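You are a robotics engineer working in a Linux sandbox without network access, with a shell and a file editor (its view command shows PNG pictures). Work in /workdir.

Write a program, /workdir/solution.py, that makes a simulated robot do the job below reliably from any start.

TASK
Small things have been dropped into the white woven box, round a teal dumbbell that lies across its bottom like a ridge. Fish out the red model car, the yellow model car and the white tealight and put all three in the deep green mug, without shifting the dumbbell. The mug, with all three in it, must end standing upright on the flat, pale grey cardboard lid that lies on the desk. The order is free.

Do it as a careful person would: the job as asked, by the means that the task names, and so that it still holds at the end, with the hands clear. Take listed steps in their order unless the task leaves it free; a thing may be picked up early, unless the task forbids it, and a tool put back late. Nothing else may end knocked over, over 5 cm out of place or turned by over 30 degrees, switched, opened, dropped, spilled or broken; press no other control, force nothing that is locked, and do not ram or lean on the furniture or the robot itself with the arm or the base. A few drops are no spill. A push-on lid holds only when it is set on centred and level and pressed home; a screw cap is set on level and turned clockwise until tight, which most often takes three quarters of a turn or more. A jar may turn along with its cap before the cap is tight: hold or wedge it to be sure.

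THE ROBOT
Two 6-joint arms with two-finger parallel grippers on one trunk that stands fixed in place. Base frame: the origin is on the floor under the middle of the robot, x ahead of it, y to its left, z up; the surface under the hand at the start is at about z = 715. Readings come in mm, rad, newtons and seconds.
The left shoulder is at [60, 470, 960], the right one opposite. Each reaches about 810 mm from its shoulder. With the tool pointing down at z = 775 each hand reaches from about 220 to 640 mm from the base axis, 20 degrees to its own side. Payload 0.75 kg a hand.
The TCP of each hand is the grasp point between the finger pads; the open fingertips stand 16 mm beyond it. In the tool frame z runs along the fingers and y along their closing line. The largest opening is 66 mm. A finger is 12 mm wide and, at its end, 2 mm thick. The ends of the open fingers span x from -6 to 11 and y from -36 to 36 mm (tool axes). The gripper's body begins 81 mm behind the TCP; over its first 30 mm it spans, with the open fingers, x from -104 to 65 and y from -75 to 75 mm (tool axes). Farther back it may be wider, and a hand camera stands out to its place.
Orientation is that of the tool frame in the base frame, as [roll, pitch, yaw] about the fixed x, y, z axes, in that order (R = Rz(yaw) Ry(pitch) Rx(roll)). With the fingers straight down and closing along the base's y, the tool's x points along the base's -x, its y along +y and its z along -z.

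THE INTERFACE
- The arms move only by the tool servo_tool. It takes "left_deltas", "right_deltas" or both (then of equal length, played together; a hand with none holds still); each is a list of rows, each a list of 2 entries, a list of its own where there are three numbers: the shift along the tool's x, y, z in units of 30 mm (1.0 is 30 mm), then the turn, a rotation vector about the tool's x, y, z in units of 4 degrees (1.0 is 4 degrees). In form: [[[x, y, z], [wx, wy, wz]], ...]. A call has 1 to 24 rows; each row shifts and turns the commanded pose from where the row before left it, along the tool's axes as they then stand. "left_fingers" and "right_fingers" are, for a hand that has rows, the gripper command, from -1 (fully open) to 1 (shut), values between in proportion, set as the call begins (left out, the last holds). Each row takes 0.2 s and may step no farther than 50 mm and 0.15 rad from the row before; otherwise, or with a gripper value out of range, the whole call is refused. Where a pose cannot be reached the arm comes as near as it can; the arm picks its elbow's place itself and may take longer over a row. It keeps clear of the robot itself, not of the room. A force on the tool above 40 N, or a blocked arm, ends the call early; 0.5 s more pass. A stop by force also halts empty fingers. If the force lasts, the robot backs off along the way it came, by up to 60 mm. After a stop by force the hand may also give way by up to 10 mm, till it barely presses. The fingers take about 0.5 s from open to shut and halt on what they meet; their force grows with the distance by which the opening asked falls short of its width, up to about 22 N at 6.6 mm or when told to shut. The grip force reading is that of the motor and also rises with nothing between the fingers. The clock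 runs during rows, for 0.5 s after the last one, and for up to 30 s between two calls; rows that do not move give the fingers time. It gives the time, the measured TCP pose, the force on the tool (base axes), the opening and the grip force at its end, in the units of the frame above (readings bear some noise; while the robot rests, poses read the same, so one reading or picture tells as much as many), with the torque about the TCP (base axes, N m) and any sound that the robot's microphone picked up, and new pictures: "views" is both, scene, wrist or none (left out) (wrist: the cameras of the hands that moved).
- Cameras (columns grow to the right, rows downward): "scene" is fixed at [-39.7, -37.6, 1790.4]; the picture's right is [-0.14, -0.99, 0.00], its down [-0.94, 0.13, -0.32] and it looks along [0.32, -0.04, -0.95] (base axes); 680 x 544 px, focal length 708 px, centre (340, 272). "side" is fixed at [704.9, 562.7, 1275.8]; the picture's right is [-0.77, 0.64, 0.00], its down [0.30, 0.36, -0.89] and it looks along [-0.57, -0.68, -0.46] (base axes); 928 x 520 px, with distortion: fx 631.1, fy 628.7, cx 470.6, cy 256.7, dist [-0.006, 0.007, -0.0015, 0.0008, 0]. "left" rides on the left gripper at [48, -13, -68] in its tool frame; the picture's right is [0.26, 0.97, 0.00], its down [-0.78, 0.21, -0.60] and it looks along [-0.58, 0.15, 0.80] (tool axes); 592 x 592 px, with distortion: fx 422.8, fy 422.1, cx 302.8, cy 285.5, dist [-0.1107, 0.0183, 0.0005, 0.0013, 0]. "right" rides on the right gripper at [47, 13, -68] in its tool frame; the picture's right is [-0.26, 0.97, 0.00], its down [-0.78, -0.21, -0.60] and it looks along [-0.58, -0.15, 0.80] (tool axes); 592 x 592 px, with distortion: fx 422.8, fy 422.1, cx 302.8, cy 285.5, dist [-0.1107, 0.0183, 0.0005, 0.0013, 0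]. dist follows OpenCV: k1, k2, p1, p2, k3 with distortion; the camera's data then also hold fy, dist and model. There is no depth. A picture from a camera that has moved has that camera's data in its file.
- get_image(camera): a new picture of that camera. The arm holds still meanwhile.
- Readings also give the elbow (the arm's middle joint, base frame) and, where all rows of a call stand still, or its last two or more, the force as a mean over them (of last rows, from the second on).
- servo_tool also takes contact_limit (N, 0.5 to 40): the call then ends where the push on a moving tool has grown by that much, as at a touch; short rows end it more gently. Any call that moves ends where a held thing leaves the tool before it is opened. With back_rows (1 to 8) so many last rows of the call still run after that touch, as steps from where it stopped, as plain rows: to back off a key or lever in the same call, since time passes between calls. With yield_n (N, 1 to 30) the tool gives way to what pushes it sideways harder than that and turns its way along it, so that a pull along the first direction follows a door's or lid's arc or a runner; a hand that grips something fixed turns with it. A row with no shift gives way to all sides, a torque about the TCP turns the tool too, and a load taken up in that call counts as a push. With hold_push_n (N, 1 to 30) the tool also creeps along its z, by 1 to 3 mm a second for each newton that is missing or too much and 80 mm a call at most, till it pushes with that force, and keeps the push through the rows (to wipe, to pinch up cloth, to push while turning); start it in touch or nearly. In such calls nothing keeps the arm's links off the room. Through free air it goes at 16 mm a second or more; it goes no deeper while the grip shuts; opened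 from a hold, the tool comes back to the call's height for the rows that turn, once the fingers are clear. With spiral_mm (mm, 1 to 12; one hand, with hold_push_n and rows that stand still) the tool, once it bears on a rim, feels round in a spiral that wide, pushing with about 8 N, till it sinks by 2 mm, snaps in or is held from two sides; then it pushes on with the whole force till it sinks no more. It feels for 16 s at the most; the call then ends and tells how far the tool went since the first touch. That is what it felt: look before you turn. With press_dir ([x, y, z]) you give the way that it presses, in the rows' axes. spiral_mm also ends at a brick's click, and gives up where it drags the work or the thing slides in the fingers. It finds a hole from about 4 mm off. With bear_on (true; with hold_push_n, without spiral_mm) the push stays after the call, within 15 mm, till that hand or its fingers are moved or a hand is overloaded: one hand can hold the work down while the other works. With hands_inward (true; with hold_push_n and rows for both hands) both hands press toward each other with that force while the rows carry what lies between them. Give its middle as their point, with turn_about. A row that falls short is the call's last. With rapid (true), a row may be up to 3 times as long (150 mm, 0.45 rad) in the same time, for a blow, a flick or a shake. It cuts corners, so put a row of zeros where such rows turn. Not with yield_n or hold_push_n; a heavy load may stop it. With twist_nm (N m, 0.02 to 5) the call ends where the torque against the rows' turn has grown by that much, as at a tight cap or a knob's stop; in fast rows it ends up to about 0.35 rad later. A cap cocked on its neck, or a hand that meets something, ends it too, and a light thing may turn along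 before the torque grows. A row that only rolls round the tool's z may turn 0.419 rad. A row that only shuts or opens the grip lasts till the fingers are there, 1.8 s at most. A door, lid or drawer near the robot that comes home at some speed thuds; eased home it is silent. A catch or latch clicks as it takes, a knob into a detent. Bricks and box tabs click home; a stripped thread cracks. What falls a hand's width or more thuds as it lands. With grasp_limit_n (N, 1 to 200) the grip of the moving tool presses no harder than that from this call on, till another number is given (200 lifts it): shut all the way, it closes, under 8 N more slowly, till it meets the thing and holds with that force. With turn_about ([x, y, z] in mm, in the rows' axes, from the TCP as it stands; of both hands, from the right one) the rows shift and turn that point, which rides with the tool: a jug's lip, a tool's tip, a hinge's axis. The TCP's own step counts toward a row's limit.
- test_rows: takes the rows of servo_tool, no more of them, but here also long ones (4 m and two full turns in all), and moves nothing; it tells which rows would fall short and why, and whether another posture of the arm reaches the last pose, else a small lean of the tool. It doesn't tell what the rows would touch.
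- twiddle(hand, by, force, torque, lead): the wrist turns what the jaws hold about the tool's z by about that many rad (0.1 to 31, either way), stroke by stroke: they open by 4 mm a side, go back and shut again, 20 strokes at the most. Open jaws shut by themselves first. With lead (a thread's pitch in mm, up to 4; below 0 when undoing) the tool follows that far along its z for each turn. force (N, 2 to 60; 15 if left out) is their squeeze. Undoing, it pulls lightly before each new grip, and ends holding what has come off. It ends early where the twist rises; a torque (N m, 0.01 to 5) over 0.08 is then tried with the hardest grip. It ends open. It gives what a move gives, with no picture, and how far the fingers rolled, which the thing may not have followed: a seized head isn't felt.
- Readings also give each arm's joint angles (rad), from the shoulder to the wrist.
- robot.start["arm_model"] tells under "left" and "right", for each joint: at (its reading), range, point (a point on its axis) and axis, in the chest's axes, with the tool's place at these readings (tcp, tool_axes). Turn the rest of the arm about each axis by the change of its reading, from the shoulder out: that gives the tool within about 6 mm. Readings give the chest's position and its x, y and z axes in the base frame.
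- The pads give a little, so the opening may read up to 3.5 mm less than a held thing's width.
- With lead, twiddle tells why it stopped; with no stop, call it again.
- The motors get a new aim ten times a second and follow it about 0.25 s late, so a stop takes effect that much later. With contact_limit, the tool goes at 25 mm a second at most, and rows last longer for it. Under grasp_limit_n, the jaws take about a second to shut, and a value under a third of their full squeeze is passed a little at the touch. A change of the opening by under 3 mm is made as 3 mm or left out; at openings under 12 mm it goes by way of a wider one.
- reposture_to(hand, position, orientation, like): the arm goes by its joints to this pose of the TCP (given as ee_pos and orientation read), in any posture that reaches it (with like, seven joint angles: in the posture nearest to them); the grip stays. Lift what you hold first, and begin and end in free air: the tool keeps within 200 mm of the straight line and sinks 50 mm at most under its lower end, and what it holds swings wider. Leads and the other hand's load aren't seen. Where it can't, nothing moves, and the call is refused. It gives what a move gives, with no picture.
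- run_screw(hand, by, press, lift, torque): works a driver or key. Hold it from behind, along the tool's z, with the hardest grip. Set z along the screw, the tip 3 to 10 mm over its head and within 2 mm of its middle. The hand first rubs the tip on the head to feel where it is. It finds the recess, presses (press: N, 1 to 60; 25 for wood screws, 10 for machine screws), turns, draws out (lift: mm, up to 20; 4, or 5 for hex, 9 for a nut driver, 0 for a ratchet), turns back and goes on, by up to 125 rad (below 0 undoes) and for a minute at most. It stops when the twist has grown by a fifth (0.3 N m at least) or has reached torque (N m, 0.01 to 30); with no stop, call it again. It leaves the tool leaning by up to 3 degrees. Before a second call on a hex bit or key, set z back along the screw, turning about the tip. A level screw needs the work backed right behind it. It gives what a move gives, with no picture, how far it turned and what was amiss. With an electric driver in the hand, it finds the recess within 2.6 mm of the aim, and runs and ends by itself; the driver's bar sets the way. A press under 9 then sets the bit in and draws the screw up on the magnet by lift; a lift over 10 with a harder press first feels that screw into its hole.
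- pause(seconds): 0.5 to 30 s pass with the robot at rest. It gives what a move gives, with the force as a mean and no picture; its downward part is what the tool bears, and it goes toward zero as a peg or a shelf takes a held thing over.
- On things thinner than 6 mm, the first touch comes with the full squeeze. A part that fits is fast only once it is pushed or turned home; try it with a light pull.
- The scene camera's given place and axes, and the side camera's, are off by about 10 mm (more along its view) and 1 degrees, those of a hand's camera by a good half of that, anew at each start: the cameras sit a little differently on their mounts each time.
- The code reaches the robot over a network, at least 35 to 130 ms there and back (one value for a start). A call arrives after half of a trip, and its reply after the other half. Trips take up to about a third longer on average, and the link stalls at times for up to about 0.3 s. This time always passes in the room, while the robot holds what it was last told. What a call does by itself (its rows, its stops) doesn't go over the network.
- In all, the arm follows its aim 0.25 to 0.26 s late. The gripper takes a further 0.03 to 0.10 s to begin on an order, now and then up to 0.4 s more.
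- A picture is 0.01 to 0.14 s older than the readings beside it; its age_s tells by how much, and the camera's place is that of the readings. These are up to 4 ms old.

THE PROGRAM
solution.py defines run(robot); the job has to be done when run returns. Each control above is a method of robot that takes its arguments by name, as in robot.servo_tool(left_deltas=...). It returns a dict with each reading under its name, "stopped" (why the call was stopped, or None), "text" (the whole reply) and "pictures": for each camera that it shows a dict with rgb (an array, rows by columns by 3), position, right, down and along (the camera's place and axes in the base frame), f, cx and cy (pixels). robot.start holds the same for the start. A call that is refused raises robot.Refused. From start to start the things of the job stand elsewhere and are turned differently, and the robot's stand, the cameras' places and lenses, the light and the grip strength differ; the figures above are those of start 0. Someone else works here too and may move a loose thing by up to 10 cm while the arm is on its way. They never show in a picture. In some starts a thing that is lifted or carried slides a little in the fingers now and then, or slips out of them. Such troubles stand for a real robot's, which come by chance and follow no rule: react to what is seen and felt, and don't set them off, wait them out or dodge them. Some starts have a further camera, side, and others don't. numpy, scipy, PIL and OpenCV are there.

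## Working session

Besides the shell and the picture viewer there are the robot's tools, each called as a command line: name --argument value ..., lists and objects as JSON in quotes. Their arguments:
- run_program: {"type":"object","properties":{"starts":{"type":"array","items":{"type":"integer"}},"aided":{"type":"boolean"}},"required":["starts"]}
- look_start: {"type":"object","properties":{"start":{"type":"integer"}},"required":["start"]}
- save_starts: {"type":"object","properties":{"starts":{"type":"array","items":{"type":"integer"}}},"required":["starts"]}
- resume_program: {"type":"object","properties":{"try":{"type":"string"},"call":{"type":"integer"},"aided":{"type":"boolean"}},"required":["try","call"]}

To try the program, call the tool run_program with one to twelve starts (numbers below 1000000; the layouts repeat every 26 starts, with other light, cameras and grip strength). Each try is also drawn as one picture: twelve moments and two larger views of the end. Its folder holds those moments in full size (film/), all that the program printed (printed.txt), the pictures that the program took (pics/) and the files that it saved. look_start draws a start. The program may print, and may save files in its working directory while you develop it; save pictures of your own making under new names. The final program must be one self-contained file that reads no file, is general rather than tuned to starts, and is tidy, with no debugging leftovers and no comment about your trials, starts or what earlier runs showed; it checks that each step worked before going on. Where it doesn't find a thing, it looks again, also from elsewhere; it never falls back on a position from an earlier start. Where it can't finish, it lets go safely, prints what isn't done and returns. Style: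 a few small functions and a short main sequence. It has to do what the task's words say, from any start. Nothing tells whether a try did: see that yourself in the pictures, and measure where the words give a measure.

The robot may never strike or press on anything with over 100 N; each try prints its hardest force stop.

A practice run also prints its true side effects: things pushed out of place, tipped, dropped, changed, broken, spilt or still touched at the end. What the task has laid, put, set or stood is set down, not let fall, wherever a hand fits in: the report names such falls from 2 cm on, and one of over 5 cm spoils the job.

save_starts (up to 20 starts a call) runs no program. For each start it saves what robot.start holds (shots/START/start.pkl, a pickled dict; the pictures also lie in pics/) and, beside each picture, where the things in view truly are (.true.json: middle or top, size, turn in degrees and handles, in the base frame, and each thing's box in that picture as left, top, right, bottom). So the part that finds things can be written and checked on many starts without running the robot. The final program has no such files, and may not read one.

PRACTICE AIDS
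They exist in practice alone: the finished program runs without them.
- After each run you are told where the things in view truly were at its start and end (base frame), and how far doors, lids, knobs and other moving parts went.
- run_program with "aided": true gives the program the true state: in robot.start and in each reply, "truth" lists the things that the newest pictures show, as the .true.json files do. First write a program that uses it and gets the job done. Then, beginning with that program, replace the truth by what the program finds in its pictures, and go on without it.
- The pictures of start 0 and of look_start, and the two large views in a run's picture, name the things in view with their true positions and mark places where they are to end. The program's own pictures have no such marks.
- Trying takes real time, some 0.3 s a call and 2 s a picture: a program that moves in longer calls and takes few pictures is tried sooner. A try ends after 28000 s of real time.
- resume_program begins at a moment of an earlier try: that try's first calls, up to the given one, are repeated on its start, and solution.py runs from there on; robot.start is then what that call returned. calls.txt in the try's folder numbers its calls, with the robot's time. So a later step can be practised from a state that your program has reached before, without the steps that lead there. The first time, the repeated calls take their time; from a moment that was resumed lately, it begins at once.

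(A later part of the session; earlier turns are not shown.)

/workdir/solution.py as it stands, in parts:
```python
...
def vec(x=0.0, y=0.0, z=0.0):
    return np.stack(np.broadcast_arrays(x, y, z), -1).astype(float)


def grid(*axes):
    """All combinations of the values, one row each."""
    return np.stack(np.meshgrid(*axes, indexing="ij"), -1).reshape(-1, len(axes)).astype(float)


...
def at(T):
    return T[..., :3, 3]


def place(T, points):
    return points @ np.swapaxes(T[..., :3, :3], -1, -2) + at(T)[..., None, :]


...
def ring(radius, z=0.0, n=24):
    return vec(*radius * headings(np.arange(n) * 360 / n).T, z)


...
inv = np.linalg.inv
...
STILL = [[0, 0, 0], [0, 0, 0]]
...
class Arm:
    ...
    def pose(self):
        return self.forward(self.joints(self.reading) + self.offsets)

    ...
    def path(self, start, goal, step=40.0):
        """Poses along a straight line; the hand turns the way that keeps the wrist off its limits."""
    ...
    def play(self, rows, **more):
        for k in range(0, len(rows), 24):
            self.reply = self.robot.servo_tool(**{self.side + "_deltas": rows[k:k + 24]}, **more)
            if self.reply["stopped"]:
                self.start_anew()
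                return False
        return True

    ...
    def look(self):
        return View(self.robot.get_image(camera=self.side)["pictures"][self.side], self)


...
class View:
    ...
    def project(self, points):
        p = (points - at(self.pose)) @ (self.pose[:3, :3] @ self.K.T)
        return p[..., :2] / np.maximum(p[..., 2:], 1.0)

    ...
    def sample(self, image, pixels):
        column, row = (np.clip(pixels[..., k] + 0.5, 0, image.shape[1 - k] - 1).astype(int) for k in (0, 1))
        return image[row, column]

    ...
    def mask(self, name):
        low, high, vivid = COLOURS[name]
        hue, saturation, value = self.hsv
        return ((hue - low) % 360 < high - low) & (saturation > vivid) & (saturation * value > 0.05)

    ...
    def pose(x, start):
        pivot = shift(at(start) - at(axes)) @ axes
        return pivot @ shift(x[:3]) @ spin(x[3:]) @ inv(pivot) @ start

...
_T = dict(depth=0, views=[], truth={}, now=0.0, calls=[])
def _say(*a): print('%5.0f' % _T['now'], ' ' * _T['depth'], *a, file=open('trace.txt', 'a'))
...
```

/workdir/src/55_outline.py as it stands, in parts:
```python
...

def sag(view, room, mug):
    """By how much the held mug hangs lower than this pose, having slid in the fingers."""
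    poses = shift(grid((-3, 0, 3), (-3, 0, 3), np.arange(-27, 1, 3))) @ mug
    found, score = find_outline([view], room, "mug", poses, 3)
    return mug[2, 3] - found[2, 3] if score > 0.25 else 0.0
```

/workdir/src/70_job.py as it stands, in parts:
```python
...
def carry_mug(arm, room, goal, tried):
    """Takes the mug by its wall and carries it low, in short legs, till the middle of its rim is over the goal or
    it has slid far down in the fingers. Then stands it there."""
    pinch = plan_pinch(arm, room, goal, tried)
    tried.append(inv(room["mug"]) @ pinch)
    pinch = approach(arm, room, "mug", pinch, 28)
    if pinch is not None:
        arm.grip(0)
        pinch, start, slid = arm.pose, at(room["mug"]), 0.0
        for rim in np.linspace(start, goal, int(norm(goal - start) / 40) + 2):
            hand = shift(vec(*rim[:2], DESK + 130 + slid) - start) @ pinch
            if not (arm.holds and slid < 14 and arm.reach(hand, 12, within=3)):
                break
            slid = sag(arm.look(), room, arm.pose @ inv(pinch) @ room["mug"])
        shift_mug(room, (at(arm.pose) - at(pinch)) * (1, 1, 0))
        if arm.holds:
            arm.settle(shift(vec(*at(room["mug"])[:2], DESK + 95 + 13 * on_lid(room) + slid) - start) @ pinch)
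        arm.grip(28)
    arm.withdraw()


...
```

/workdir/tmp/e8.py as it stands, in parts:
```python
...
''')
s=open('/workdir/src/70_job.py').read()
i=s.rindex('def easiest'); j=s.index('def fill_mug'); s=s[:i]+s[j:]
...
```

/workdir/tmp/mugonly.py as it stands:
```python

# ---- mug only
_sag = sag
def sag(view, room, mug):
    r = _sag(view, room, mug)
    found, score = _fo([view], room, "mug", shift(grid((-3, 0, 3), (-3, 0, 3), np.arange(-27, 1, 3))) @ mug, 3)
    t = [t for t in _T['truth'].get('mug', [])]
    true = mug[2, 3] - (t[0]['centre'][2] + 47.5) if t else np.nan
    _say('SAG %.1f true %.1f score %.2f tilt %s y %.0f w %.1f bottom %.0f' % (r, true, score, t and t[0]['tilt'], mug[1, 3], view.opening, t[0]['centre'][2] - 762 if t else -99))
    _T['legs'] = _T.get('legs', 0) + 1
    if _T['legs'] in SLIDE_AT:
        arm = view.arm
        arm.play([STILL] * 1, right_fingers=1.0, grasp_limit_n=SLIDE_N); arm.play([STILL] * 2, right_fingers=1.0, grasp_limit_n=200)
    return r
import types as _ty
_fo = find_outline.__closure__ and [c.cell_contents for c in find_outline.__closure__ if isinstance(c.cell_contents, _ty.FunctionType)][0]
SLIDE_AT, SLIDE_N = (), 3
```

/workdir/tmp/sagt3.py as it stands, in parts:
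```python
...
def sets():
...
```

```bash
cd /workdir && grep -n "def plan_pinch" -A26 src/60_plan.py; sed -n 1,60p src/60_plan.py
```

```text
196:def plan_pinch(arm, room, goal, tried):
197-    """The pose that takes the mug's wall from above, away from its handle, its contents and the places tried before.
198-    Sought are the place round the rim, the way the hand faces, its lean along the wall, and its offset outward."""
199-    def poses(x):
200-        wall = shift(vec(36.5 + x[:, 3], 0, 2 - 12 * np.cos(np.radians(x[:, 2]))))
201-        hand = downward(np.where(x[:, 1] > 0, 90, -90)) @ turn("y", x[:, 2]) @ shift(vec(-FINGERTIP[0]))
202-        return room["mug"] @ turn("z", x[:, 0]) @ wall @ hand
203-
204-    def cost(x):
205-        P = poses(x)
206-        there = shift(goal - at(room["mug"])) @ P
207-        fingers, body = hand_points(arm, P, 28)
208-        again = sum(np.exp(-(norm(at(P) - at(room["mug"] @ T)) / 25) ** 2) for T in tried)
209-        return (crowding(gap(room, fingers, ["mug"]).min(1), 6) + crowding(gap(room, fingers, LOOSE).min(1) + 3, 7)
210-                + crowding(wall_gap(room, np.concatenate([fingers, body], 1), False).min(1), 20)
211-                + ((abs(x[:, 0]) - 110) / 50) ** 4 + (x[:, 2] / 15) ** 2 + 8 * again
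212-                + strain(arm, P, lifted(P), there, lifted(there)) + abs(arm.joints(P)[:, 5]) / 200)
213-
214-    return poses(optimise(cost, (-180, -1, -25, 0), (180, 1, 25, 5), 1000)[0][None])[0]


# ---------------------------------------------------------------- planning

AWKWARD = 20.0                                  # plans that cost more than this come too near to something
RANDOM = np.random.default_rng(1)
FINGER = finger((0, 6, 13, 22, 33, 46, 62, 80))
BODY = np.concatenate([grid((-26, 29), np.linspace(-76, 76, 11), (-80,)), grid((-8, 10), (-76, 76), (-80,)),
                       grid((-26, 29), (-76, 76), (-95, -110)), grid((-106, -88, -70, -52), (-26, 0, 26), (-91,)),
                       grid((-106,), (-26, 26), (-110, -130)), ring(36, -135, 8), ring(36, -170, 8)])
CAR_HULL = np.concatenate([grid((-30, 30), (-13, 13), (-5, 5)), grid((-18, 18), (-11, 11), (-15, 15)),
                           grid((-24, 24), (-15.5, 15.5), (-6, 6))])
HULLS = {"tealight": np.concatenate([ring(19, -8.5, 12), ring(19, 8.5, 12)]), **dict.fromkeys(CARS, CAR_HULL)}


def optimise(cost, low, high, count=2500):
    """Random search that closes in on the cheapest of the parameter rows. Returns it with its cost."""
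    low, high = np.array(low, float), np.array(high, float)
    x = RANDOM.uniform(low, high, (count, len(low)))
    for k in range(7):
        costs = in_parts(cost, x, 600)
        best = x[np.argsort(costs)[:24 >> k // 2]]
        x = np.clip(RANDOM.normal(RANDOM.choice(best, 500), (high - low) * 0.12 * 0.6 ** k), low, high)
        x[:len(best)] = best
    return best[0], costs.min()


def crowding(distance, comfort):
    """A cost of 1 at the comfortable distance that grows steeply below it, to 30 at a touch."""
    t = 3.4 * (1 - distance / comfort)
    return np.exp(np.minimum(t, 3.4)) * (1 + np.maximum(t - 3.4, 0))


def hand_points(arm, poses, opening):
    """Points on the fingers, and points on the gripper's body and its cameras."""
    one = FINGER + vec(y=np.asarray(opening)[..., None] / 2)
    fingers = np.concatenate([one * (1, -1, 1), one], -2)
    camera = grid((46, 68), (-12, 12), (-65, -80)) + (0, arm.mount[1, 3], 0)
    return place(poses, fingers), place(poses, np.concatenate([BODY, camera]))


def descent_cost(arm, room, name, poses, opening):
    """How near a hand that comes straight down to the thing gets to all else, and to the arm's limits."""
    fingers, body = hand_points(arm, poses, opening)
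    within, others = in_box(room, at(room[name])), [other for other in LOOSE if other != name]
    swept = np.concatenate([fingers, fingers[:, ::3] + 20 * UP], 1)
    near = [np.minimum(gap(room, points, ["dumbbell", "mug"]), wall_gap(room, points, within)).min(1)
            for points in (swept, body)]
    return (crowding(near[0], 8) + crowding(near[1], 11) + crowding(gap(room, swept, others).min(1), 4)
            + strain(arm, poses, lifted(poses)) + abs(arm.joints(poses)[:, 5]) / 200)


def strain(arm, *poses):
    """The cost of poses near or beyond the arm's limits."""
    return crowding(np.min([arm.spare(pose) for pose in poses], 0) + 1, 4)


def detour(arm, poses):
    """How far the joints have to turn to get to the poses."""
    return norm(arm.joints(poses) - arm.joints(arm.pose))
```

```bash
cd /workdir && python - <<'EOF'
p='src/55_outline.py'; s=open(p).read()
i=s.index('def sag(view, room, mug):')
s=s[:i]+'''def rim_height(view):
    """How high the rim of the held mug lies over the grasp point. Its wall is between the fingers, and its lip is
    green outside and white inside, and darker than what lies behind it."""
    heights, across = np.arange(-14, 22), np.arange(34, 39, 0.5)
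    axes = place(view.pose @ inv(view.arm.mount), grid(np.arange(8), np.concatenate([-across, across]), (0,)))
    rims, score = (axes + vec(z=heights[:, None]))[..., None, :], 0
    for image, radius, z in ((view.mask("mug"), 36.5, 0), (np.log(view.rgb.sum(2) + 60.0), 38.6, -1.5)):
        image = cv2.GaussianBlur(image.astype(np.float32), (0, 0), 2)
        outer, inner = (view.sample(image, view.project(rims + ring(radius + k, z, 90))) for k in (0.6, -0.6))
        score = score + np.clip(outer - inner, -1, 1).sum(2)
    return heights[score.max(1).argmax()]
'''
open(p,'w').write(s)
p='src/70_job.py'; s=open(p).read()
s=s.replace('''        pinch, start, slid = arm.pose, at(room["mug"]), 0.0
''','''        pinch, start, height, slid = arm.pose, at(room["mug"]), rim_height(arm.look()), 0
''').replace('''            slid = sag(arm.look(), room, arm.pose @ inv(pinch) @ room["mug"])
''','''            slid = max(height - rim_height(arm.look()), 0)
''')
open(p,'w').write(s)
open('tmp/mugonly.py','w').write('''

# ---- mug only
_rh = rim_height
def rim_height(view):
    r = _rh(view); t = _T['truth'].get('mug', [])
    true = t[0]['centre'][2] + 47.5 - view.arm.pose[2, 3] if t else np.nan
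    _say('RIM %.0f true %.1f tilt %s y %.0f w %.1f bottom %.0f' % (r, true, t and t[0]['tilt'], view.arm.pose[1, 3], view.opening, t[0]['centre'][2] - 762.5 if t else -99))
    _T['legs'] = _T.get('legs', 0) + 1
    if _T['legs'] in SLIDE_AT:
        arm = view.arm
        arm.play([STILL] * 1, right_fingers=1.0, grasp_limit_n=SLIDE_N); arm.play([STILL] * 2, right_fingers=1.0, grasp_limit_n=200)
    return r
SLIDE_AT, SLIDE_N = (), 3
''')
EOF
./build.sh dev && cat tmp/mugonly.py >> solution.py && cat > tmp/sagt5.py <<'EOF'
import sys; sys.path.insert(0,'/workdir'); sys.path.insert(0,'/workdir/tmp')
from sagt3 import *
for name,S in sets():
    t=time.time(); print(name,[rim_height(v) for v in S],'%.2f'%((time.time()-t)/len(S)))
EOF
python tmp/sagt5.py; ./tr.sh 32 10030 200 400 | head -90
```

```text
1495 solution.py
slide [np.int64(12), np.int64(12), np.int64(12), np.int64(12), np.int64(4), np.int64(3)] 0.17
10030 [np.int64(7)] 0.15
10030 [np.int64(17), np.int64(18), np.int64(17), np.int64(17), np.int64(17), np.int64(17), np.int64(17), np.int64(17)] 0.15
730031 [np.int64(18)] 0.15
730031 [np.int64(17), np.int64(17), np.int64(17), np.int64(17), np.int64(17), np.int64(18), np.int64(17), np.int64(17)] 0.18
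10024 [np.int64(17), np.int64(17), np.int64(17), np.int64(15), np.int64(15), np.int64(16), np.int64(17)] 0.17
10027 [np.int64(13), np.int64(16), np.int64(14), np.int64(14), np.int64(13), np.int64(14), np.int64(14)] 0.15
 215 find_in_mug#25 (v35 v36 v37 v38) red car -> <[451.9 -76.2 766.9] y-162 t88 sx36> 1s TRUE [430 230 738] y-90 t0 ; [449 -66 767] y-159 t90
 215 plan_grasp#26 L yellow car -> (<[434.1 219.7 744.3] y-93 l-3,-17> 45.25 0.82) 1s 
 215 > pick L yellow car <[434.1 219.7 744.3] y-93 l-3,-17> 45.25
 226 recheck#28 v39 yellow car -> <[433.8 225 734.7] y89 t2 sx1> 0s TRUE [430 230 738] y-90 t0 ; [449 -66 767] y-159 t90
 234 grip 0 -> 27.4 at [433.9 217.9 743.8] lag [-0.8 0.8 -3.1]
 235 ** MOVED model car [430 230 738] [431 229 767] yaw -90.0 tilt 0
 237 < pick -> <[4 0 10.8] y180 l-18,-1> 0s TRUE [431 230 901] y-92 t2 ; [449 -66 767] y-159 t90
 237 > drop_in L yellow car <[4 0 10.8] y180 l-18,-1>
 237 in_hand#29 v40 yellow car <[4 0 10.8] y180 l-18,-1> -> <[3.9 -0.1 11.1] y179 l-18,-1> 0s TRUE [431 230 901] y-92 t2 ; [449 -66 767] y-159 t90
 237 plan_release#30 L yellow car <[3.9 -0.1 11.1] y179 l-18,-1> 37 -> (<[446.2 -76 843.7] y6 l-43,17> 6.38) 1s 
 243 in_hand#31 v41 yellow car <[3.9 -0.1 11.1] y179 l-18,-1> -> <[3.9 -0.2 10.9] y179 l-18,-1> 0s TRUE [407 -59 880] y18 t62 ; [449 -66 767] y-159 t90
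 243 recheck#32 v41 mug -> <[450.3 -74.3 810.7] y-12> 0s TRUE [449.5 -70.7 810 ] y-13 t0
 248 in_hand#33 v42 yellow car <[3.9 -0.2 10.9] y179 l-18,-1> -> <[5.8 -0.3 14.2] y179 l-19,-1> 0s TRUE [451 -69 828] y17 t62 ; [449 -66 767] y-159 t90
 248 recheck#34 v42 mug -> <[449.6 -75.5 810.7] y-12> 0s TRUE [449.5 -70.7 810 ] y-13 t0
 251 < drop_in -> True 1s TRUE [451 -71 799] y27 t35 ; [449 -66 766] y-159 t90
 273 find_in_mug#35 (v43 v44 v45 v46) yellow car -> <[452.9 -74.9 798.1] y-155 t30 sx29> 1s TRUE [451 -71 799] y27 t35 ; [449 -66 766] y-159 t90
 273 plan_grasp#36 L yellow car -> (<[444.3 -73.9 808.2] y72 l-41,14> 62.00 153.09) 1s 
 273 > pick R yellow car <[451 -76.2 810.5] y26 l-5,-3> 36.71
 288 recheck#38 v47 yellow car -> <[452.5 -76 797.7] y-155 t30 sx29> 0s TRUE [451 -71 799] y27 t35 ; [449 -66 766] y-159 t90
 294 grip 0 -> 27.1 at [450.7 -77.9 807 ] lag [-1.6 -1.1 -6.4]
 296 < pick -> <[-1.4 0 9.5] y-180 l-24,-6> 0s TRUE [452 -71 903] y27 t35 ; [449 -66 767] y-159 t90
 296 > drop_in R yellow car <[-1.4 0 9.5] y-180 l-24,-6>
 296 in_hand#39 v48 yellow car <[-1.4 0 9.5] y-180 l-24,-6> -> <[-0.9 0.6 8.2] y180 l-25,-5> 0s TRUE [452 -71 903] y27 t35 ; [449 -66 767] y-159 t90
 302 in_hand#41 v49 yellow car <[-0.9 0.6 8.2] y180 l-25,-5> -> <[-0.7 0.6 8.3] y180 l-26,-5> 0s TRUE [413 -86 874] y24 t66 ; [449 -66 767] y-159 t90
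 302 recheck#42 v49 mug -> <[450.3 -75.8 808.6] y-12> 0s TRUE [449.5 -70.7 810 ] y-13 t0
 310 in_hand#43 v50 yellow car <[-0.7 0.6 8.3] y180 l-26,-5> -> <[-1.9 0.5 9.1] y-180 l-26,-5> 0s TRUE [452 -72 822] y24 t66 ; [449 -66 767] y-159 t90
 310 recheck#44 v50 mug -> <[449.6 -77.5 810 ] y-12> 0s TRUE [449.5 -70.7 810 ] y-13 t0
 312 < drop_in -> True 1s TRUE [450 -68 800] y23 t37 ; [449 -66 767] y-159 t90
 328 find_in_mug#45 (v51 v52 v53 v54) yellow car -> <[451.4 -73.4 797.9] y-158 t32 sx32> 1s TRUE [450 -68 800] y23 t37 ; [449 -66 767] y-159 t90
 328 plan_grasp#46 L yellow car -> (<[440.9 -73.3 809.7] y-9 l-37,15> 48.06 152.77) 1s 
 328 > pick R yellow car <[451.3 -75.8 813.3] y29 l3,-7> 38.32
 335 recheck#48 v55 yellow car -> <[450.9 -73.3 798.1] y-158 t32 sx32> 0s TRUE [450 -68 800] y23 t37 ; [449 -66 767] y-159 t90
 342 grip 0 -> 27.4 at [451.3 -74.4 811.2] lag [-0.1 2.3 -2.6]
 344 < pick -> <[0 0 13.1] y-180 l-31,-5> 0s TRUE [449 -69 899] y24 t37 ; [449 -66 767] y-159 t90
 344 > drop_in R yellow car <[0 0 13.1] y-180 l-31,-5>
 344 in_hand#49 v56 yellow car <[0 0 13.1] y-180 l-31,-5> -> <[0.2 0.1 11.9] y-179 l-32,-5> 0s TRUE [449 -69 899] y24 t37 ; [449 -66 767] y-159 t90
 350 in_hand#51 v57 yellow car <[0.2 0.1 11.9] y-179 l-32,-5> -> <[0.1 0.2 12 ] y-179 l-32,-5> 0s TRUE [419 -89 876] y21 t67 ; [449 -66 767] y-159 t90
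 350 recheck#52 v57 mug -> <[448.9 -76.9 809.9] y-12> 0s TRUE [449.5 -70.7 810 ] y-13 t0
 356 in_hand#53 v58 yellow car <[0.1 0.2 12 ] y-179 l-32,-5> -> <[-2.1 0 13.4] y-178 l-33,-5> 0s TRUE [449 -70 820] y20 t66 ; [449 -66 767] y-159 t90
 356 recheck#54 v58 mug -> <[449.7 -77.6 810.1] y-12> 0s TRUE [449.5 -70.7 810 ] y-13 t0
 358 < drop_in -> True 1s TRUE [451 -70 799] y25 t35 ; [449 -66 766] y-159 t90
 375 find_in_mug#55 (v59 v60 v61 v62) yellow car -> <[452.9 -75.2 797.5] y-155 t31 sx31> 1s TRUE [451 -70 799] y25 t35 ; [449 -66 766] y-159 t90
 375 > stand_on_lid (L R) 
 382 find_lid#56 (v63 v64) lid [310 -450 730] 170 -> <[417 -362.7 726.6] y90> 1s TRUE [423 -358 721] y91 t0
 390 find_lid#57 (v65 v66) lid [417 -362.7 726.6] 30 -> <[416.6 -363.9 726.3] y89> 0s TRUE [423 -358 721] y91 t0
 394 find_mug#58 (v67 v68) mug [449.2 -78.5 809.6] 170 -> <[451.7 -76 810 ] y-16> 0s TRUE [449.5 -70.7 810 ] y-13 t0
 394 > carry_mug R [416.6 -363.9 823 ] ()
```

```bash
cd /workdir && sed -n 60,196p src/60_plan.py; cat tmp/piles.py
```

```text
    return norm(arm.joints(poses) - arm.joints(arm.pose))


def aimed(arm, target, turned, distance):
    """The pose with this turn from which the camera sees the target over the fingertips."""
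    sight = (turned @ arm.mount @ shift(vec(0, -0.3, 0.95) * np.asarray(distance)[..., None]))
    return lifted(shift(target - at(sight)) @ turned)


def plan_look(arm, room, target, radius, earlier=()):
    """A steep view of what lies round the target, from another side than the earlier views."""
    def poses(x):
        return aimed(arm, target, downward(*x[:, :3].T), x[:, 3])

    def cost(x):
        P = poses(x)
        eyes = at(P @ arm.mount)
        way = unit(eyes - target)
        hidden = ~in_sight(room, target + ring(radius, 0, 5), eyes[:, None])
        alike = sum(np.exp(-(norm(way - unit(at(view.pose) - target)) / 0.3) ** 2) for view in earlier)
        return (strain(arm, P) + 4 * hidden.mean(1) + 4 * alike + ((90 - slope(way)) / 30) ** 2 + detour(arm, P) / 150
                + ((norm(eyes - target) - 220 - radius) / 120) ** 2 + 2 * (norm(x[:, 1:3]) / 32) ** 8)

    return poses(optimise(cost, (-180, -32, -32, 200), (180, 32, 32, 480), 800)[0][None])[0]


def lookout(arm, pose, target):
    """The pose a little over this one from which the camera has the target well in its picture."""
    poses = shift(vec(z=np.arange(55, 29, -5))) @ pose
    seen = at(inv(poses @ arm.mount) @ shift(target))
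    return poses[np.argmax(np.minimum(seen[:, 1] / seen[:, 2], -0.42))]


def plan_grasp(arm, room, name):
    """The pose and opening with which the fingers come straight down round the thing, clear of all else.
    Sought are the hand's turn and lean, the thing's place between the fingertips, and the opening."""
    thing, leeway = room[name], 1.0 if name == "tealight" else 4.0

    def poses(x):
        return shift(at(thing)) @ downward(*x[:, :3].T) @ shift(x[:, 3:6] - FINGERTIP)

    def cost(x):
        P = poses(x)
        fingers, _ = hand_points(arm, P, x[:, 6])
        closing, across = P[:, :3, 1] @ thing[:3, :3], P[:, :3, 0] @ thing[:3, :3]
        if name == "tealight":
            askew, pitch = np.minimum(slope(closing), 90 - slope(closing)), (90 - slope(P[:, :3, 2])) / 18
        else:                                   # a car is taken aslant, so that it can go into the mug end first
            askew, pitch = angle(abs(closing[:, 1:]).max(1)), (angle(abs(across[:, 0])) - 21) / 10
        tips = (fingers[..., 2] - ground(room, fingers)).min(1)
        between = place(P, FINGERTIP + grid((-6, 6), np.linspace(-0.5, 0.5, 13), (0,)) * vec(1, x[:, 6:]))
        return (descent_cost(arm, room, name, P, x[:, 6]) + crowding(gap(room, fingers, [name]).min(1), 4)
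                + crowding(gap(room, between, ["mug"]).min(1), 6)
                + crowding(tips + 1.5, 1.5) + 0.9 * (5.5 - x[:, 5]) + norm(x[:, 3:5] / (leeway, 5)) ** 2
                + (askew / 9) ** 2 + pitch ** 2 + (norm(x[:, 1:3]) / 40) ** 8)

    x, least = optimise(cost, (-180, -42, -42, -2 * leeway, -7, 1, 30), (180, 42, 42, 2 * leeway, 7, 5.5, 62), 5000)
    return poses(x[None])[0], x[6], least


def way_out(room, name):
    """The way from a thing to the place near it that has most room."""
    centre = at(room[name])
    spots = spread_round(centre, 70, 5) + centre[2] * UP
    spots = spots[in_box(room, spots) == in_box(room, centre)]
    free = np.minimum(gap(room, spots, [other for other in SHAPES if other != name]), 70)
    return spots[np.argmax(free - 0.15 * abs(spots[:, 0] - room["box"][0, 3]))] - centre


def plan_rake(arm, room, name):
    """The pose in which the shut fingertips rest on the thing, and the way along which they draw it.
    They press a little behind its middle, or else it would tip over."""
    way = way_out(room, name)
    spot = vec(*(at(room[name]) - 3 * way / max(norm(way), 1))[:2], place(room[name], HULLS[name])[:, 2].max())

    def poses(x):
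        turned = downward(*x[:, :3].T)
        tips = place(turned, grid((-2.8, 8.2), (-2, 2), (16.5,)))
        bearing_share = np.exp(-2 * tips[..., 2:])
        return shift(spot + vec(*x[:, 3:].T) - (tips * bearing_share).sum(1) / bearing_share.sum(1)) @ turned

    def cost(x):
        first, middle, last = (descent_cost(arm, room, name, shift(part * way) @ poses(x), 0) for part in (0, 0.5, 1))
        return first + (middle + last) / 2 + (norm(x[:, 1:3]) / 32) ** 4 + (norm(x[:, 3:]) / 2.5) ** 2

    x, least = optimise(cost, (-180, -45, -45, -6, -6), (180, 45, 45, 6, 6))
    return poses(x[None])[0], way, least


def misfit(cars, room, inside):
    """How badly cars that go in end first fit the topmost thing in the mug. They come to lie lowest with their
    upper ends on the side where that thing is highest, and along it if it is a car."""
    def upward(T):
        return T[..., :3, 0] * np.sign(T[..., 2:3, 0])

    name = max(inside, key=lambda other: room[other][2, 3])
    high = (at(room[name]) + 31 * upward(room[name]) * (name in CARS) - at(room["mug"]))[:2]
    agreement = headings(bearing(upward(cars))) @ headings(bearing(high))
    if name in CARS:
        steep = room[name][2, 0] ** 2
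        return 6 * (1 - steep) * (1 - agreement ** 2) + 7 * steep * (1 - agreement)
    return norm(high) / 5 * (1 - agreement)


def plan_release(arm, room, name, held, opening):
    """The pose in which the thing, held at `held` in the tool's axes, fits down into the mug and may be let go.
    Sought are the hand's turn and lean, and the thing's place from the middle of the rim."""
    rim, inside = at(room["mug"]), [other for other in LOOSE if other in room and in_mug(room, at(room[other]))]

    def poses(x):
        turned = downward(*x[:, :3].T)
        return shift(rim + x[:, 3:] - at(turned @ held)) @ turned

    def cost(x):
        P = poses(x)
        thing, (fingers, body) = P @ held, hand_points(arm, P, opening)
        hull = place(thing, HULLS[name]) - rim
        width, low = (norm(hull[..., :2]) - 0.35 * np.maximum(hull[..., 2], 0)).max(1), hull[..., 2].min(1)
        if name in CARS:
            posture = np.maximum(65 - slope(thing[:, :3, 0]), 0) / 12
        else:
            posture = (90 - slope(thing[:, :3, 2])) / 22
        return (crowding(34 - width, 6) + (norm(x[:, 3:5]) / 8) ** 2 + np.minimum(posture, 3) ** 2
                + crowding(gap(room, fingers, ["mug"]).min(1), 6) + crowding(gap(room, body, ["mug"]).min(1), 14)
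                + crowding(wall_gap(room, np.concatenate([fingers, body], 1), False).min(1), 18)
                + crowding(gap(room, np.concatenate([fingers, hull + rim], 1), inside).min(1) + 3, 6)
                + (np.maximum(low + 25, 0) / 12) ** 2 + (np.maximum(-25 - low, 0) / 3) ** 2
                + strain(arm, P, lifted(P)) + (norm(x[:, 1:3]) / 46) ** 8 + detour(arm, P) / 200)

    def choosy(x):
        return cost(x) + (misfit(poses(x) @ held, room, inside) if inside and name in CARS else 0)

    x = optimise(choosy, (-180, -52, -52, -10, -10, -12), (180, 52, 52, 10, 10, 45), 5000)[0][None]
    return poses(x)[0], cost(x)[0]


def plan_pinch(arm, room, goal, tried):
import sys,re,os; sys.path.insert(0,'/workdir')
from dev import *
r=int(sys.argv[1]); ims=[]
for s in map(int,sys.argv[2:]):
    L=Log(r,s)
    for n,(f,a) in enumerate(L.calls):
        if f=='find_in_mug':
            V,room,name=L.args(n); im,_=crop(V[0],at(room['mug'])-20*UP,52,260); ims.append(lab(im,s))
    V=L.V[-1]; m=[t for t in V.truth['mug']][0]; im,_=crop(V,np.array(m['centre'])+(0,0,35),70,260); ims.append(im)
mont(ims,8,'/workdir/tmp/o.png',0.8)
```

run_program --starts '[730031,10030,20021,20024,20033,20040]' --aided true

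```text
start 730031: the program ran to its end; ended at 347 s after 215 calls; force stops 0; side effects: none; picture: runs/033_start730031/film.png
truly, at the start (base frame, mm): model car middle [380.0, 230.0, 738.0], turned -90.0 degrees; mug middle [369.0, -99.0, 762.0], turned 173.0 degrees; model car middle [340.0, 70.0, 738.0], turned -90.0 degrees; tealight middle [420.0, 70.0, 731.0], turned -90.0 degrees; box lid middle [374.0, -371.0, 721.0], turned 103.0 degrees; dumbbell middle [380.0, 150.0, 756.0], turned 0.0 degrees; woven box middle [380.0, 150.0, 782.0], turned -90.0 degrees; model car rear wheels middle [340.0, 89.0, 729.0], turned to -0.0 degrees (shut 0.0, open 360.0); model car front wheels middle [340.0, 51.0, 729.0], turned to -0.0 degrees (shut 0.0, open 360.0); model car front wheels middle [380.0, 211.0, 729.0], turned to -0.0 degrees (shut 0.0, open 360.0); model car rear wheels middle [380.0, 249.0, 729.0], turned to -0.0 degrees (shut 0.0, open 360.0); timer dial middle [574.0, -16.0, 759.0], turned to 0.0 degrees (shut 0.0, open 270.0); massage ball middle [610.0, 140.0, 752.0], turned -90.0 degrees; massage ball middle [610.0, 220.0, 752.0], turned -90.0 degrees; ball tray middle [610.0, 180.0, 730.0], turned -90.0 degrees; stretch timer middle [570.0, -50.0, 733.0], turned -90.0 degrees
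truly, at the end (base frame, mm): model car middle [378.0, -372.0, 797.0], turned -54.0 degrees; mug middle [361.0, -372.0, 775.0], turned 178.0 degrees; model car middle [378.0, -372.0, 772.0], turned 131.0 degrees; tealight middle [370.0, -373.0, 743.0], turned -152.0 degrees; box lid middle [374.0, -371.0, 721.0], turned 103.0 degrees; dumbbell middle [380.0, 150.0, 756.0], turned 0.0 degrees; model car front wheels middle [390.0, -388.0, 793.0], turned to -2.7 degrees (shut 0.0, open 360.0); model car rear wheels middle [368.0, -359.0, 784.0], turned to -29.5 degrees (shut 0.0, open 360.0); model car rear wheels middle [392.0, -388.0, 770.0], turned to -7.2 degrees (shut 0.0, open 360.0); model car front wheels middle [368.0, -361.0, 758.0], turned to -0.6 degrees (shut 0.0, open 360.0); woven box middle [380.0, 150.0, 782.0], turned -90.0 degrees; left pedal middle [670.0, -638.0, 896.0], turned to -0.0 degrees (shut 0.0, open 360.0)
truly, parts that move: model car rear wheels turns from 0 (shut) to 360 (open) degrees: -0 at the start, -0 to -0 on the way, -0 at the end; model car front wheels turns from 0 (shut) to 360 (open) degrees: -0 at the start, -0 to -0 on the way, -0 at the end; model car front wheels turns from 0 (shut) to 360 (open) degrees: -0 at the start, -0 to -0 on the way, 0 at the end; model car rear wheels turns from 0 (shut) to 360 (open) degrees: -0 at the start, -0 to -0 on the way, 0 at the end; timer dial turns from 0 (shut) to 270 (open) degrees: 0 at the start, 0 to 0 on the way, 0 at the end; model car rear wheels turns from 0 (shut) to 360 (open) degrees: -0 at the start, -7.2 to 3.7 on the way, -7.2 at the end; start key slides from 0 (shut) to 2 (open) mm: -0 at the start, -0 to -0 on the way, -0 at the end; model car front wheels turns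 from 0 (shut) to 360 (open) degrees: -0 at the start, -0 to 0.9 on the way, 0.9 at the end

start 10030: the program ran to its end; ended at 352 s after 225 calls; force stops 0; side effects: none; picture: runs/033_start10030/film.png
truly, at the start (base frame, mm): model car middle [430.0, 230.0, 738.0], turned -90.0 degrees; mug middle [468.0, -75.0, 762.0], turned -13.0 degrees; model car middle [390.0, 70.0, 738.0], turned -90.0 degrees; tealight middle [470.0, 70.0, 731.0], turned -90.0 degrees; box lid middle [423.0, -358.0, 721.0], turned 91.0 degrees; dumbbell middle [430.0, 150.0, 756.0], turned 0.0 degrees; woven box middle [430.0, 150.0, 782.0], turned -90.0 degrees; model car rear wheels middle [390.0, 89.0, 729.0], turned to -0.0 degrees (shut 0.0, open 360.0); model car front wheels middle [390.0, 51.0, 729.0], turned to -0.0 degrees (shut 0.0, open 360.0); model car front wheels middle [430.0, 211.0, 729.0], turned to -0.0 degrees (shut 0.0, open 360.0); model car rear wheels middle [430.0, 249.0, 729.0], turned to -0.0 degrees (shut 0.0, open 360.0); timer dial middle [625.0, -15.0, 759.0], turned to 0.0 degrees (shut 0.0, open 270.0); start key middle [607.0, -95.0, 751.0], slid to -0.0 (shut 0.0, open 2.0); massage ball middle [660.0, 140.0, 752.0], turned -90.0 degrees; stretch timer middle [620.0, -50.0, 733.0], turned -90.0 degrees; massage ball middle [660.0, 220.0, 752.0], turned -90.0 degrees
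truly, at the end (base frame, mm): model car middle [440.0, -361.0, 781.0], turned 26.0 degrees; mug middle [439.0, -367.0, 775.0], turned -18.0 degrees; model car middle [407.0, -357.0, 783.0], turned 173.0 degrees; tealight middle [411.0, -366.0, 743.0], turned -91.0 degrees; box lid middle [423.0, -358.0, 721.0], turned 91.0 degrees; dumbbell middle [430.0, 150.0, 756.0], turned 0.0 degrees; model car rear wheels middle [405.0, -366.0, 802.0], turned to 15.5 degrees (shut 0.0, open 360.0); model car front wheels middle [434.0, -358.0, 801.0], turned to -104.7 degrees (shut 0.0, open 360.0); model car front wheels middle [405.0, -366.0, 764.0], turned to 10.3 degrees (shut 0.0, open 360.0); model car rear wheels middle [428.0, -361.0, 764.0], turned to -732.2 degrees (shut 0.0, open 360.0); woven box middle [430.0, 150.0, 782.0], turned -90.0 degrees
truly, parts that move: model car rear wheels turns from 0 (shut) to 360 (open) degrees: -0 at the start, -0 to -0 on the way, 0 at the end; model car front wheels turns from 0 (shut) to 360 (open) degrees: -0 at the start, -0 to -0 on the way, 0 at the end; model car front wheels turns from 0 (shut) to 360 (open) degrees: -0 at the start, -0 to -0 on the way, 0 at the end; model car rear wheels turns from 0 (shut) to 360 (open) degrees: -0 at the start, -0.8 to -0 on the way, -0.8 at the end; timer dial turns from 0 (shut) to 270 (open) degrees: 0 at the start, 0 to 0 on the way, 0 at the end; start key slides from 0 (shut) to 2 (open) mm: -0 at the start, -0 to -0 on the way, -0 at the end; model car rear wheels turns from 0 (shut) to 360 (open) degrees: -0 at the start, -0 to 15.4 on the way, 15.4 at the end; model car front wheels turns from 0 (shut) to 360 (open) degrees: -0 at the start, -0 to -0 on the way, -0 at the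 end

start 20021: the program ran to its end; ended at 371 s after 230 calls; force stops 0; side effects: none; picture: runs/033_start20021/film.png
truly, at the start (base frame, mm): model car middle [330.0, 230.0, 738.0], turned -90.0 degrees; mug middle [300.0, -102.0, 762.0], turned 122.0 degrees; model car middle [290.0, 70.0, 738.0], turned -90.0 degrees; tealight middle [370.0, 70.0, 731.0], turned -90.0 degrees; box lid middle [274.0, -300.0, 721.0], turned 174.0 degrees; dumbbell middle [330.0, 150.0, 756.0], turned 0.0 degrees; woven box middle [330.0, 150.0, 782.0], turned -90.0 degrees; model car rear wheels middle [290.0, 89.0, 729.0], turned to -0.0 degrees (shut 0.0, open 360.0); model car front wheels middle [330.0, 211.0, 729.0], turned to -0.0 degrees (shut 0.0, open 360.0); model car front wheels middle [290.0, 51.0, 729.0], turned to -0.0 degrees (shut 0.0, open 360.0); model car rear wheels middle [330.0, 249.0, 729.0], turned to -0.0 degrees (shut 0.0, open 360.0); massage ball middle [560.0, 140.0, 752.0], turned -90.0 degrees; timer dial middle [524.0, -16.0, 759.0], turned to 0.0 degrees (shut 0.0, open 270.0); massage ball middle [560.0, 220.0, 752.0], turned -90.0 degrees; ball tray middle [560.0, 180.0, 730.0], turned -90.0 degrees; start key middle [507.0, -95.0, 751.0], slid to -0.0 (shut 0.0, open 2.0)
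truly, at the end (base frame, mm): model car middle [272.0, -302.0, 790.0], turned -24.0 degrees; mug middle [263.0, -289.0, 775.0], turned 130.0 degrees; model car middle [274.0, -300.0, 765.0], turned 158.0 degrees; tealight middle [278.0, -316.0, 743.0], turned -101.0 degrees; box lid middle [274.0, -300.0, 721.0], turned 174.0 degrees; dumbbell middle [330.0, 150.0, 756.0], turned 0.0 degrees; model car front wheels middle [292.0, -310.0, 788.0], turned to 2.8 degrees (shut 0.0, open 360.0); model car rear wheels middle [293.0, -309.0, 763.0], turned to 182.0 degrees (shut 0.0, open 360.0); model car rear wheels middle [259.0, -296.0, 776.0], turned to -67.6 degrees (shut 0.0, open 360.0); left pedal middle [620.0, -638.0, 896.0], turned to -0.0 degrees (shut 0.0, open 360.0); dumbbell middle [580.0, 450.0, 741.0], turned -6.0 degrees; woven box middle [330.0, 150.0, 782.0], turned -90.0 degrees; dumbbell middle [590.0, 350.0, 741.0], turned 5.0 degrees; face cloth middle [611.0, -371.0, 718.0], its own corners [[456.0, -213.0, 718.0], [453.0, -515.0, 718.0], [757.0, -523.0, 718.0], [759.0, -221.0, 718.0]], 100% lying open; massage ball middle [560.0, 220.0, 752.0], turned -90.0 degrees
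truly, parts that move: model car rear wheels turns from 0 (shut) to 360 (open) degrees: -0 at the start, -0 to 1.5 on the way, 1.5 at the end; model car front wheels turns from 0 (shut) to 360 (open) degrees: -0 at the start, -0 to -0 on the way, -0 at the end; model car front wheels turns from 0 (shut) to 360 (open) degrees: -0 at the start, -0 to 1.5 on the way, 1.5 at the end; model car rear wheels turns from 0 (shut) to 360 (open) degrees: -0 at the start, -0 to -0 on the way, -0 at the end; timer dial turns from 0 (shut) to 270 (open) degrees: 0 at the start, 0 to 0 on the way, 0 at the end; start key slides from 0 (shut) to 2 (open) mm: -0 at the start, -0 to -0 on the way, -0 at the end; model car rear wheels turns from 0 (shut) to 360 (open) degrees: -0 at the start, -0 to 148.4 on the way, 9.6 at the end; model car front wheels turns from 0 (shut) to 360 (open) degrees: -0 at the start, -0 to 5.6 on the way, 2.8 at the end

start 20024: the program ran to its end; ended at 375 s after 232 calls; force stops 0; side effects: none; picture: runs/033_start20024/film.png
truly, at the start (base frame, mm): model car middle [380.0, 230.0, 738.0], turned -90.0 degrees; mug middle [320.0, -162.0, 762.0], turned -91.0 degrees; model car middle [340.0, 70.0, 738.0], turned -90.0 degrees; tealight middle [420.0, 70.0, 731.0], turned -90.0 degrees; box lid middle [364.0, -353.0, 721.0], turned 94.0 degrees; dumbbell middle [380.0, 150.0, 756.0], turned 0.0 degrees; woven box middle [380.0, 150.0, 782.0], turned -90.0 degrees; model car rear wheels middle [340.0, 89.0, 729.0], turned to -0.0 degrees (shut 0.0, open 360.0); model car front wheels middle [340.0, 51.0, 729.0], turned to -0.0 degrees (shut 0.0, open 360.0); start key middle [557.0, -95.0, 751.0], slid to -0.0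 (shut 0.0, open 2.0); model car front wheels middle [380.0, 211.0, 729.0], turned to -0.0 degrees (shut 0.0, open 360.0); model car rear wheels middle [380.0, 249.0, 729.0], turned to -0.0 degrees (shut 0.0, open 360.0); stretch timer middle [570.0, -50.0, 733.0], turned -90.0 degrees; timer dial middle [575.0, -15.0, 759.0], turned to 0.0 degrees (shut 0.0, open 270.0); hourglass middle [685.0, -155.0, 777.0], turned -90.0 degrees
truly, at the end (base frame, mm): model car middle [365.0, -349.0, 793.0], turned -70.0 degrees; mug middle [366.0, -369.0, 775.0], turned -90.0 degrees; model car middle [366.0, -347.0, 765.0], turned 116.0 degrees; tealight middle [370.0, -364.0, 750.0], turned -67.0 degrees; box lid middle [364.0, -353.0, 721.0], turned 94.0 degrees; dumbbell middle [380.0, 150.0, 756.0], turned 0.0 degrees; model car front wheels middle [372.0, -369.0, 792.0], turned to -11.0 degrees (shut 0.0, open 360.0); model car rear wheels middle [374.0, -366.0, 767.0], turned to 349.5 degrees (shut 0.0, open 360.0); model car rear wheels middle [360.0, -336.0, 777.0], turned to -143.2 degrees (shut 0.0, open 360.0); model car front wheels middle [360.0, -337.0, 747.0], turned to 1039.7 degrees (shut 0.0, open 360.0); woven box middle [380.0, 150.0, 782.0], turned -90.0 degrees; dumbbell middle [630.0, 450.0, 741.0], turned -6.0 degrees; left pedal middle [670.0, -638.0, 896.0], turned to -0.0 degrees (shut 0.0, open 360.0); dumbbell middle [640.0, 350.0, 741.0], turned 5.0 degrees
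truly, parts that move: model car rear wheels turns from 0 (shut) to 360 (open) degrees: -0 at the start, -0 to -0 on the way, 0 at the end; model car front wheels turns from 0 (shut) to 360 (open) degrees: -0 at the start, -0 to -0 on the way, 0 at the end; start key slides from 0 (shut) to 2 (open) mm: -0 at the start, -0 to -0 on the way, -0 at the end; model car front wheels turns from 0 (shut) to 360 (open) degrees: -0 at the start, -0 to -0 on the way, -0 at the end; model car rear wheels turns from 0 (shut) to 360 (open) degrees: -0 at the start, -0 to -0 on the way, -0 at the end; timer dial turns from 0 (shut) to 270 (open) degrees: 0 at the start, 0 to 0 on the way, 0 at the end; model car rear wheels turns from 0 (shut) to 360 (open) degrees: -0 at the start, -146.6 to 349.5 on the way, 349.5 at the end; model car front wheels turns from 0 (shut) to 360 (open) degrees: -0 at the start, -11.6 to -0 on the way, -11.6 at the end

start 20033: the program ran to its end; ended at 408 s after 244 calls; force stops 0; side effects: none; picture: runs/033_start20033/film.png
truly, at the start (base frame, mm): model car middle [380.0, 230.0, 738.0], turned -90.0 degrees; mug middle [308.0, -104.0, 762.0], turned -94.0 degrees; model car middle [340.0, 70.0, 738.0], turned -90.0 degrees; tealight middle [420.0, 70.0, 731.0], turned -90.0 degrees; box lid middle [362.0, -370.0, 721.0], turned -102.0 degrees; dumbbell middle [380.0, 150.0, 756.0], turned 0.0 degrees; woven box middle [380.0, 150.0, 782.0], turned -90.0 degrees; model car rear wheels middle [340.0, 89.0, 729.0], turned to -0.0 degrees (shut 0.0, open 360.0); model car front wheels middle [340.0, 51.0, 729.0], turned to -0.0 degrees (shut 0.0, open 360.0); model car front wheels middle [380.0, 211.0,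 729.0], turned to -0.0 degrees (shut 0.0, open 360.0); model car rear wheels middle [380.0, 249.0, 729.0], turned to -0.0 degrees (shut 0.0, open 360.0); start key middle [557.0, -95.0, 751.0], slid to -0.0 (shut 0.0, open 2.0); timer dial middle [575.0, -15.0, 759.0], turned to 0.0 degrees (shut 0.0, open 270.0); stretch timer middle [570.0, -50.0, 733.0], turned -90.0 degrees; massage ball middle [610.0, 140.0, 752.0], turned -90.0 degrees; massage ball middle [610.0, 220.0, 752.0], turned -90.0 degrees
truly, at the end (base frame, mm): model car middle [370.0, -370.0, 812.0], turned -26.0 degrees; mug middle [361.0, -386.0, 775.0], turned -99.0 degrees; model car middle [364.0, -358.0, 765.0], turned 173.0 degrees; tealight middle [356.0, -378.0, 743.0], turned -109.0 degrees; box lid middle [362.0, -370.0, 721.0], turned -102.0 degrees; dumbbell middle [380.0, 150.0, 756.0], turned 0.0 degrees; model car front wheels middle [388.0, -378.0, 820.0], turned to -9.8 degrees (shut 0.0, open 360.0); model car rear wheels middle [365.0, -367.0, 792.0], turned to 2.9 degrees (shut 0.0, open 360.0); model car front wheels middle [344.0, -364.0, 769.0], turned to 358.8 degrees (shut 0.0, open 360.0); model car rear wheels middle [382.0, -369.0, 765.0], turned to -124.1 degrees (shut 0.0, open 360.0); woven box middle [380.0, 150.0, 782.0], turned -90.0 degrees; left pedal middle [670.0, -638.0, 896.0], turned to -0.0 degrees (shut 0.0, open 360.0); dumbbell middle [630.0, 450.0, 741.0], turned -6.0 degrees; dumbbell middle [640.0, 350.0, 741.0], turned 5.0 degrees
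truly, parts that move: model car rear wheels turns from 0 (shut) to 360 (open) degrees: -0 at the start, -0 to -0 on the way, 0 at the end; model car front wheels turns from 0 (shut) to 360 (open) degrees: -0 at the start, -0 to -0 on the way, 0 at the end; model car front wheels turns from 0 (shut) to 360 (open) degrees: -0 at the start, -0 to -0 on the way, 0 at the end; model car rear wheels turns from 0 (shut) to 360 (open) degrees: -0 at the start, -0 to -0 on the way, 0 at the end; start key slides from 0 (shut) to 2 (open) mm: -0 at the start, -0 to -0 on the way, -0 at the end; timer dial turns from 0 (shut) to 270 (open) degrees: 0 at the start, 0 to 0 on the way, 0 at the end; model car rear wheels turns from 0 (shut) to 360 (open) degrees: -0 at the start, -0 to 1.7 on the way, 1.7 at the end; model car front wheels turns from 0 (shut) to 360 (open) degrees: -0 at the start, -20.8 to -0 on the way, -20.8 at the end

start 20040: the program ran to its end; ended at 357 s after 229 calls; force stops 0; side effects: none; picture: runs/033_start20040/film.png
truly, at the start (base frame, mm): model car middle [430.0, 230.0, 738.0], turned -90.0 degrees; mug middle [468.0, -75.0, 762.0], turned -13.0 degrees; model car middle [390.0, 70.0, 738.0], turned -90.0 degrees; tealight middle [470.0, 70.0, 731.0], turned -90.0 degrees; box lid middle [423.0, -358.0, 721.0], turned 91.0 degrees; dumbbell middle [430.0, 150.0, 756.0], turned 0.0 degrees; woven box middle [430.0, 150.0, 782.0], turned -90.0 degrees; model car rear wheels middle [390.0, 89.0, 729.0], turned to -0.0 degrees (shut 0.0, open 360.0); model car front wheels middle [390.0, 51.0, 729.0], turned to -0.0 degrees (shut 0.0, open 360.0); model car front wheels middle [430.0, 211.0, 729.0], turned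 to -0.0 degrees (shut 0.0, open 360.0); model car rear wheels middle [430.0, 249.0, 729.0], turned to -0.0 degrees (shut 0.0, open 360.0); start key middle [607.0, -95.0, 751.0], slid to -0.0 (shut 0.0, open 2.0); timer dial middle [625.0, -15.0, 759.0], turned to 0.0 degrees (shut 0.0, open 270.0); stretch timer middle [620.0, -50.0, 733.0], turned -90.0 degrees; massage ball middle [660.0, 140.0, 752.0], turned -90.0 degrees
truly, at the end (base frame, mm): model car middle [421.0, -353.0, 799.0], turned 11.0 degrees; mug middle [441.0, -360.0, 775.0], turned -9.0 degrees; model car middle [425.0, -350.0, 769.0], turned 136.0 degrees; tealight middle [414.0, -366.0, 743.0], turned -52.0 degrees; box lid middle [423.0, -358.0, 721.0], turned 91.0 degrees; dumbbell middle [430.0, 150.0, 756.0], turned 0.0 degrees; model car front wheels middle [442.0, -353.0, 798.0], turned to 74.5 degrees (shut 0.0, open 360.0); model car rear wheels middle [437.0, -368.0, 772.0], turned to 23.0 degrees (shut 0.0, open 360.0); model car front wheels middle [413.0, -345.0, 752.0], turned to 31.3 degrees (shut 0.0, open 360.0); woven box middle [430.0, 150.0, 782.0], turned -90.0 degrees
truly, parts that move: model car rear wheels turns from 0 (shut) to 360 (open) degrees: -0 at the start, -0.1 to -0 on the way, -0.1 at the end; model car front wheels turns from 0 (shut) to 360 (open) degrees: -0 at the start, -0.1 to -0 on the way, -0.1 at the end; model car front wheels turns from 0 (shut) to 360 (open) degrees: -0 at the start, -0.1 to -0 on the way, -0.1 at the end; model car rear wheels turns from 0 (shut) to 360 (open) degrees: -0 at the start, -0.1 to -0 on the way, -0.1 at the end; start key slides from 0 (shut) to 2 (open) mm: -0 at the start, -0 to -0 on the way, -0 at the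 end; timer dial turns from 0 (shut) to 270 (open) degrees: 0 at the start, 0 to 0 on the way, 0 at the end; model car rear wheels turns from 0 (shut) to 360 (open) degrees: -0 at the start, -0.1 to 23 on the way, 23 at the end; model car front wheels turns from 0 (shut) to 360 (open) degrees: -0 at the start, -0.1 to 29.1 on the way, 29.1 at the end
```

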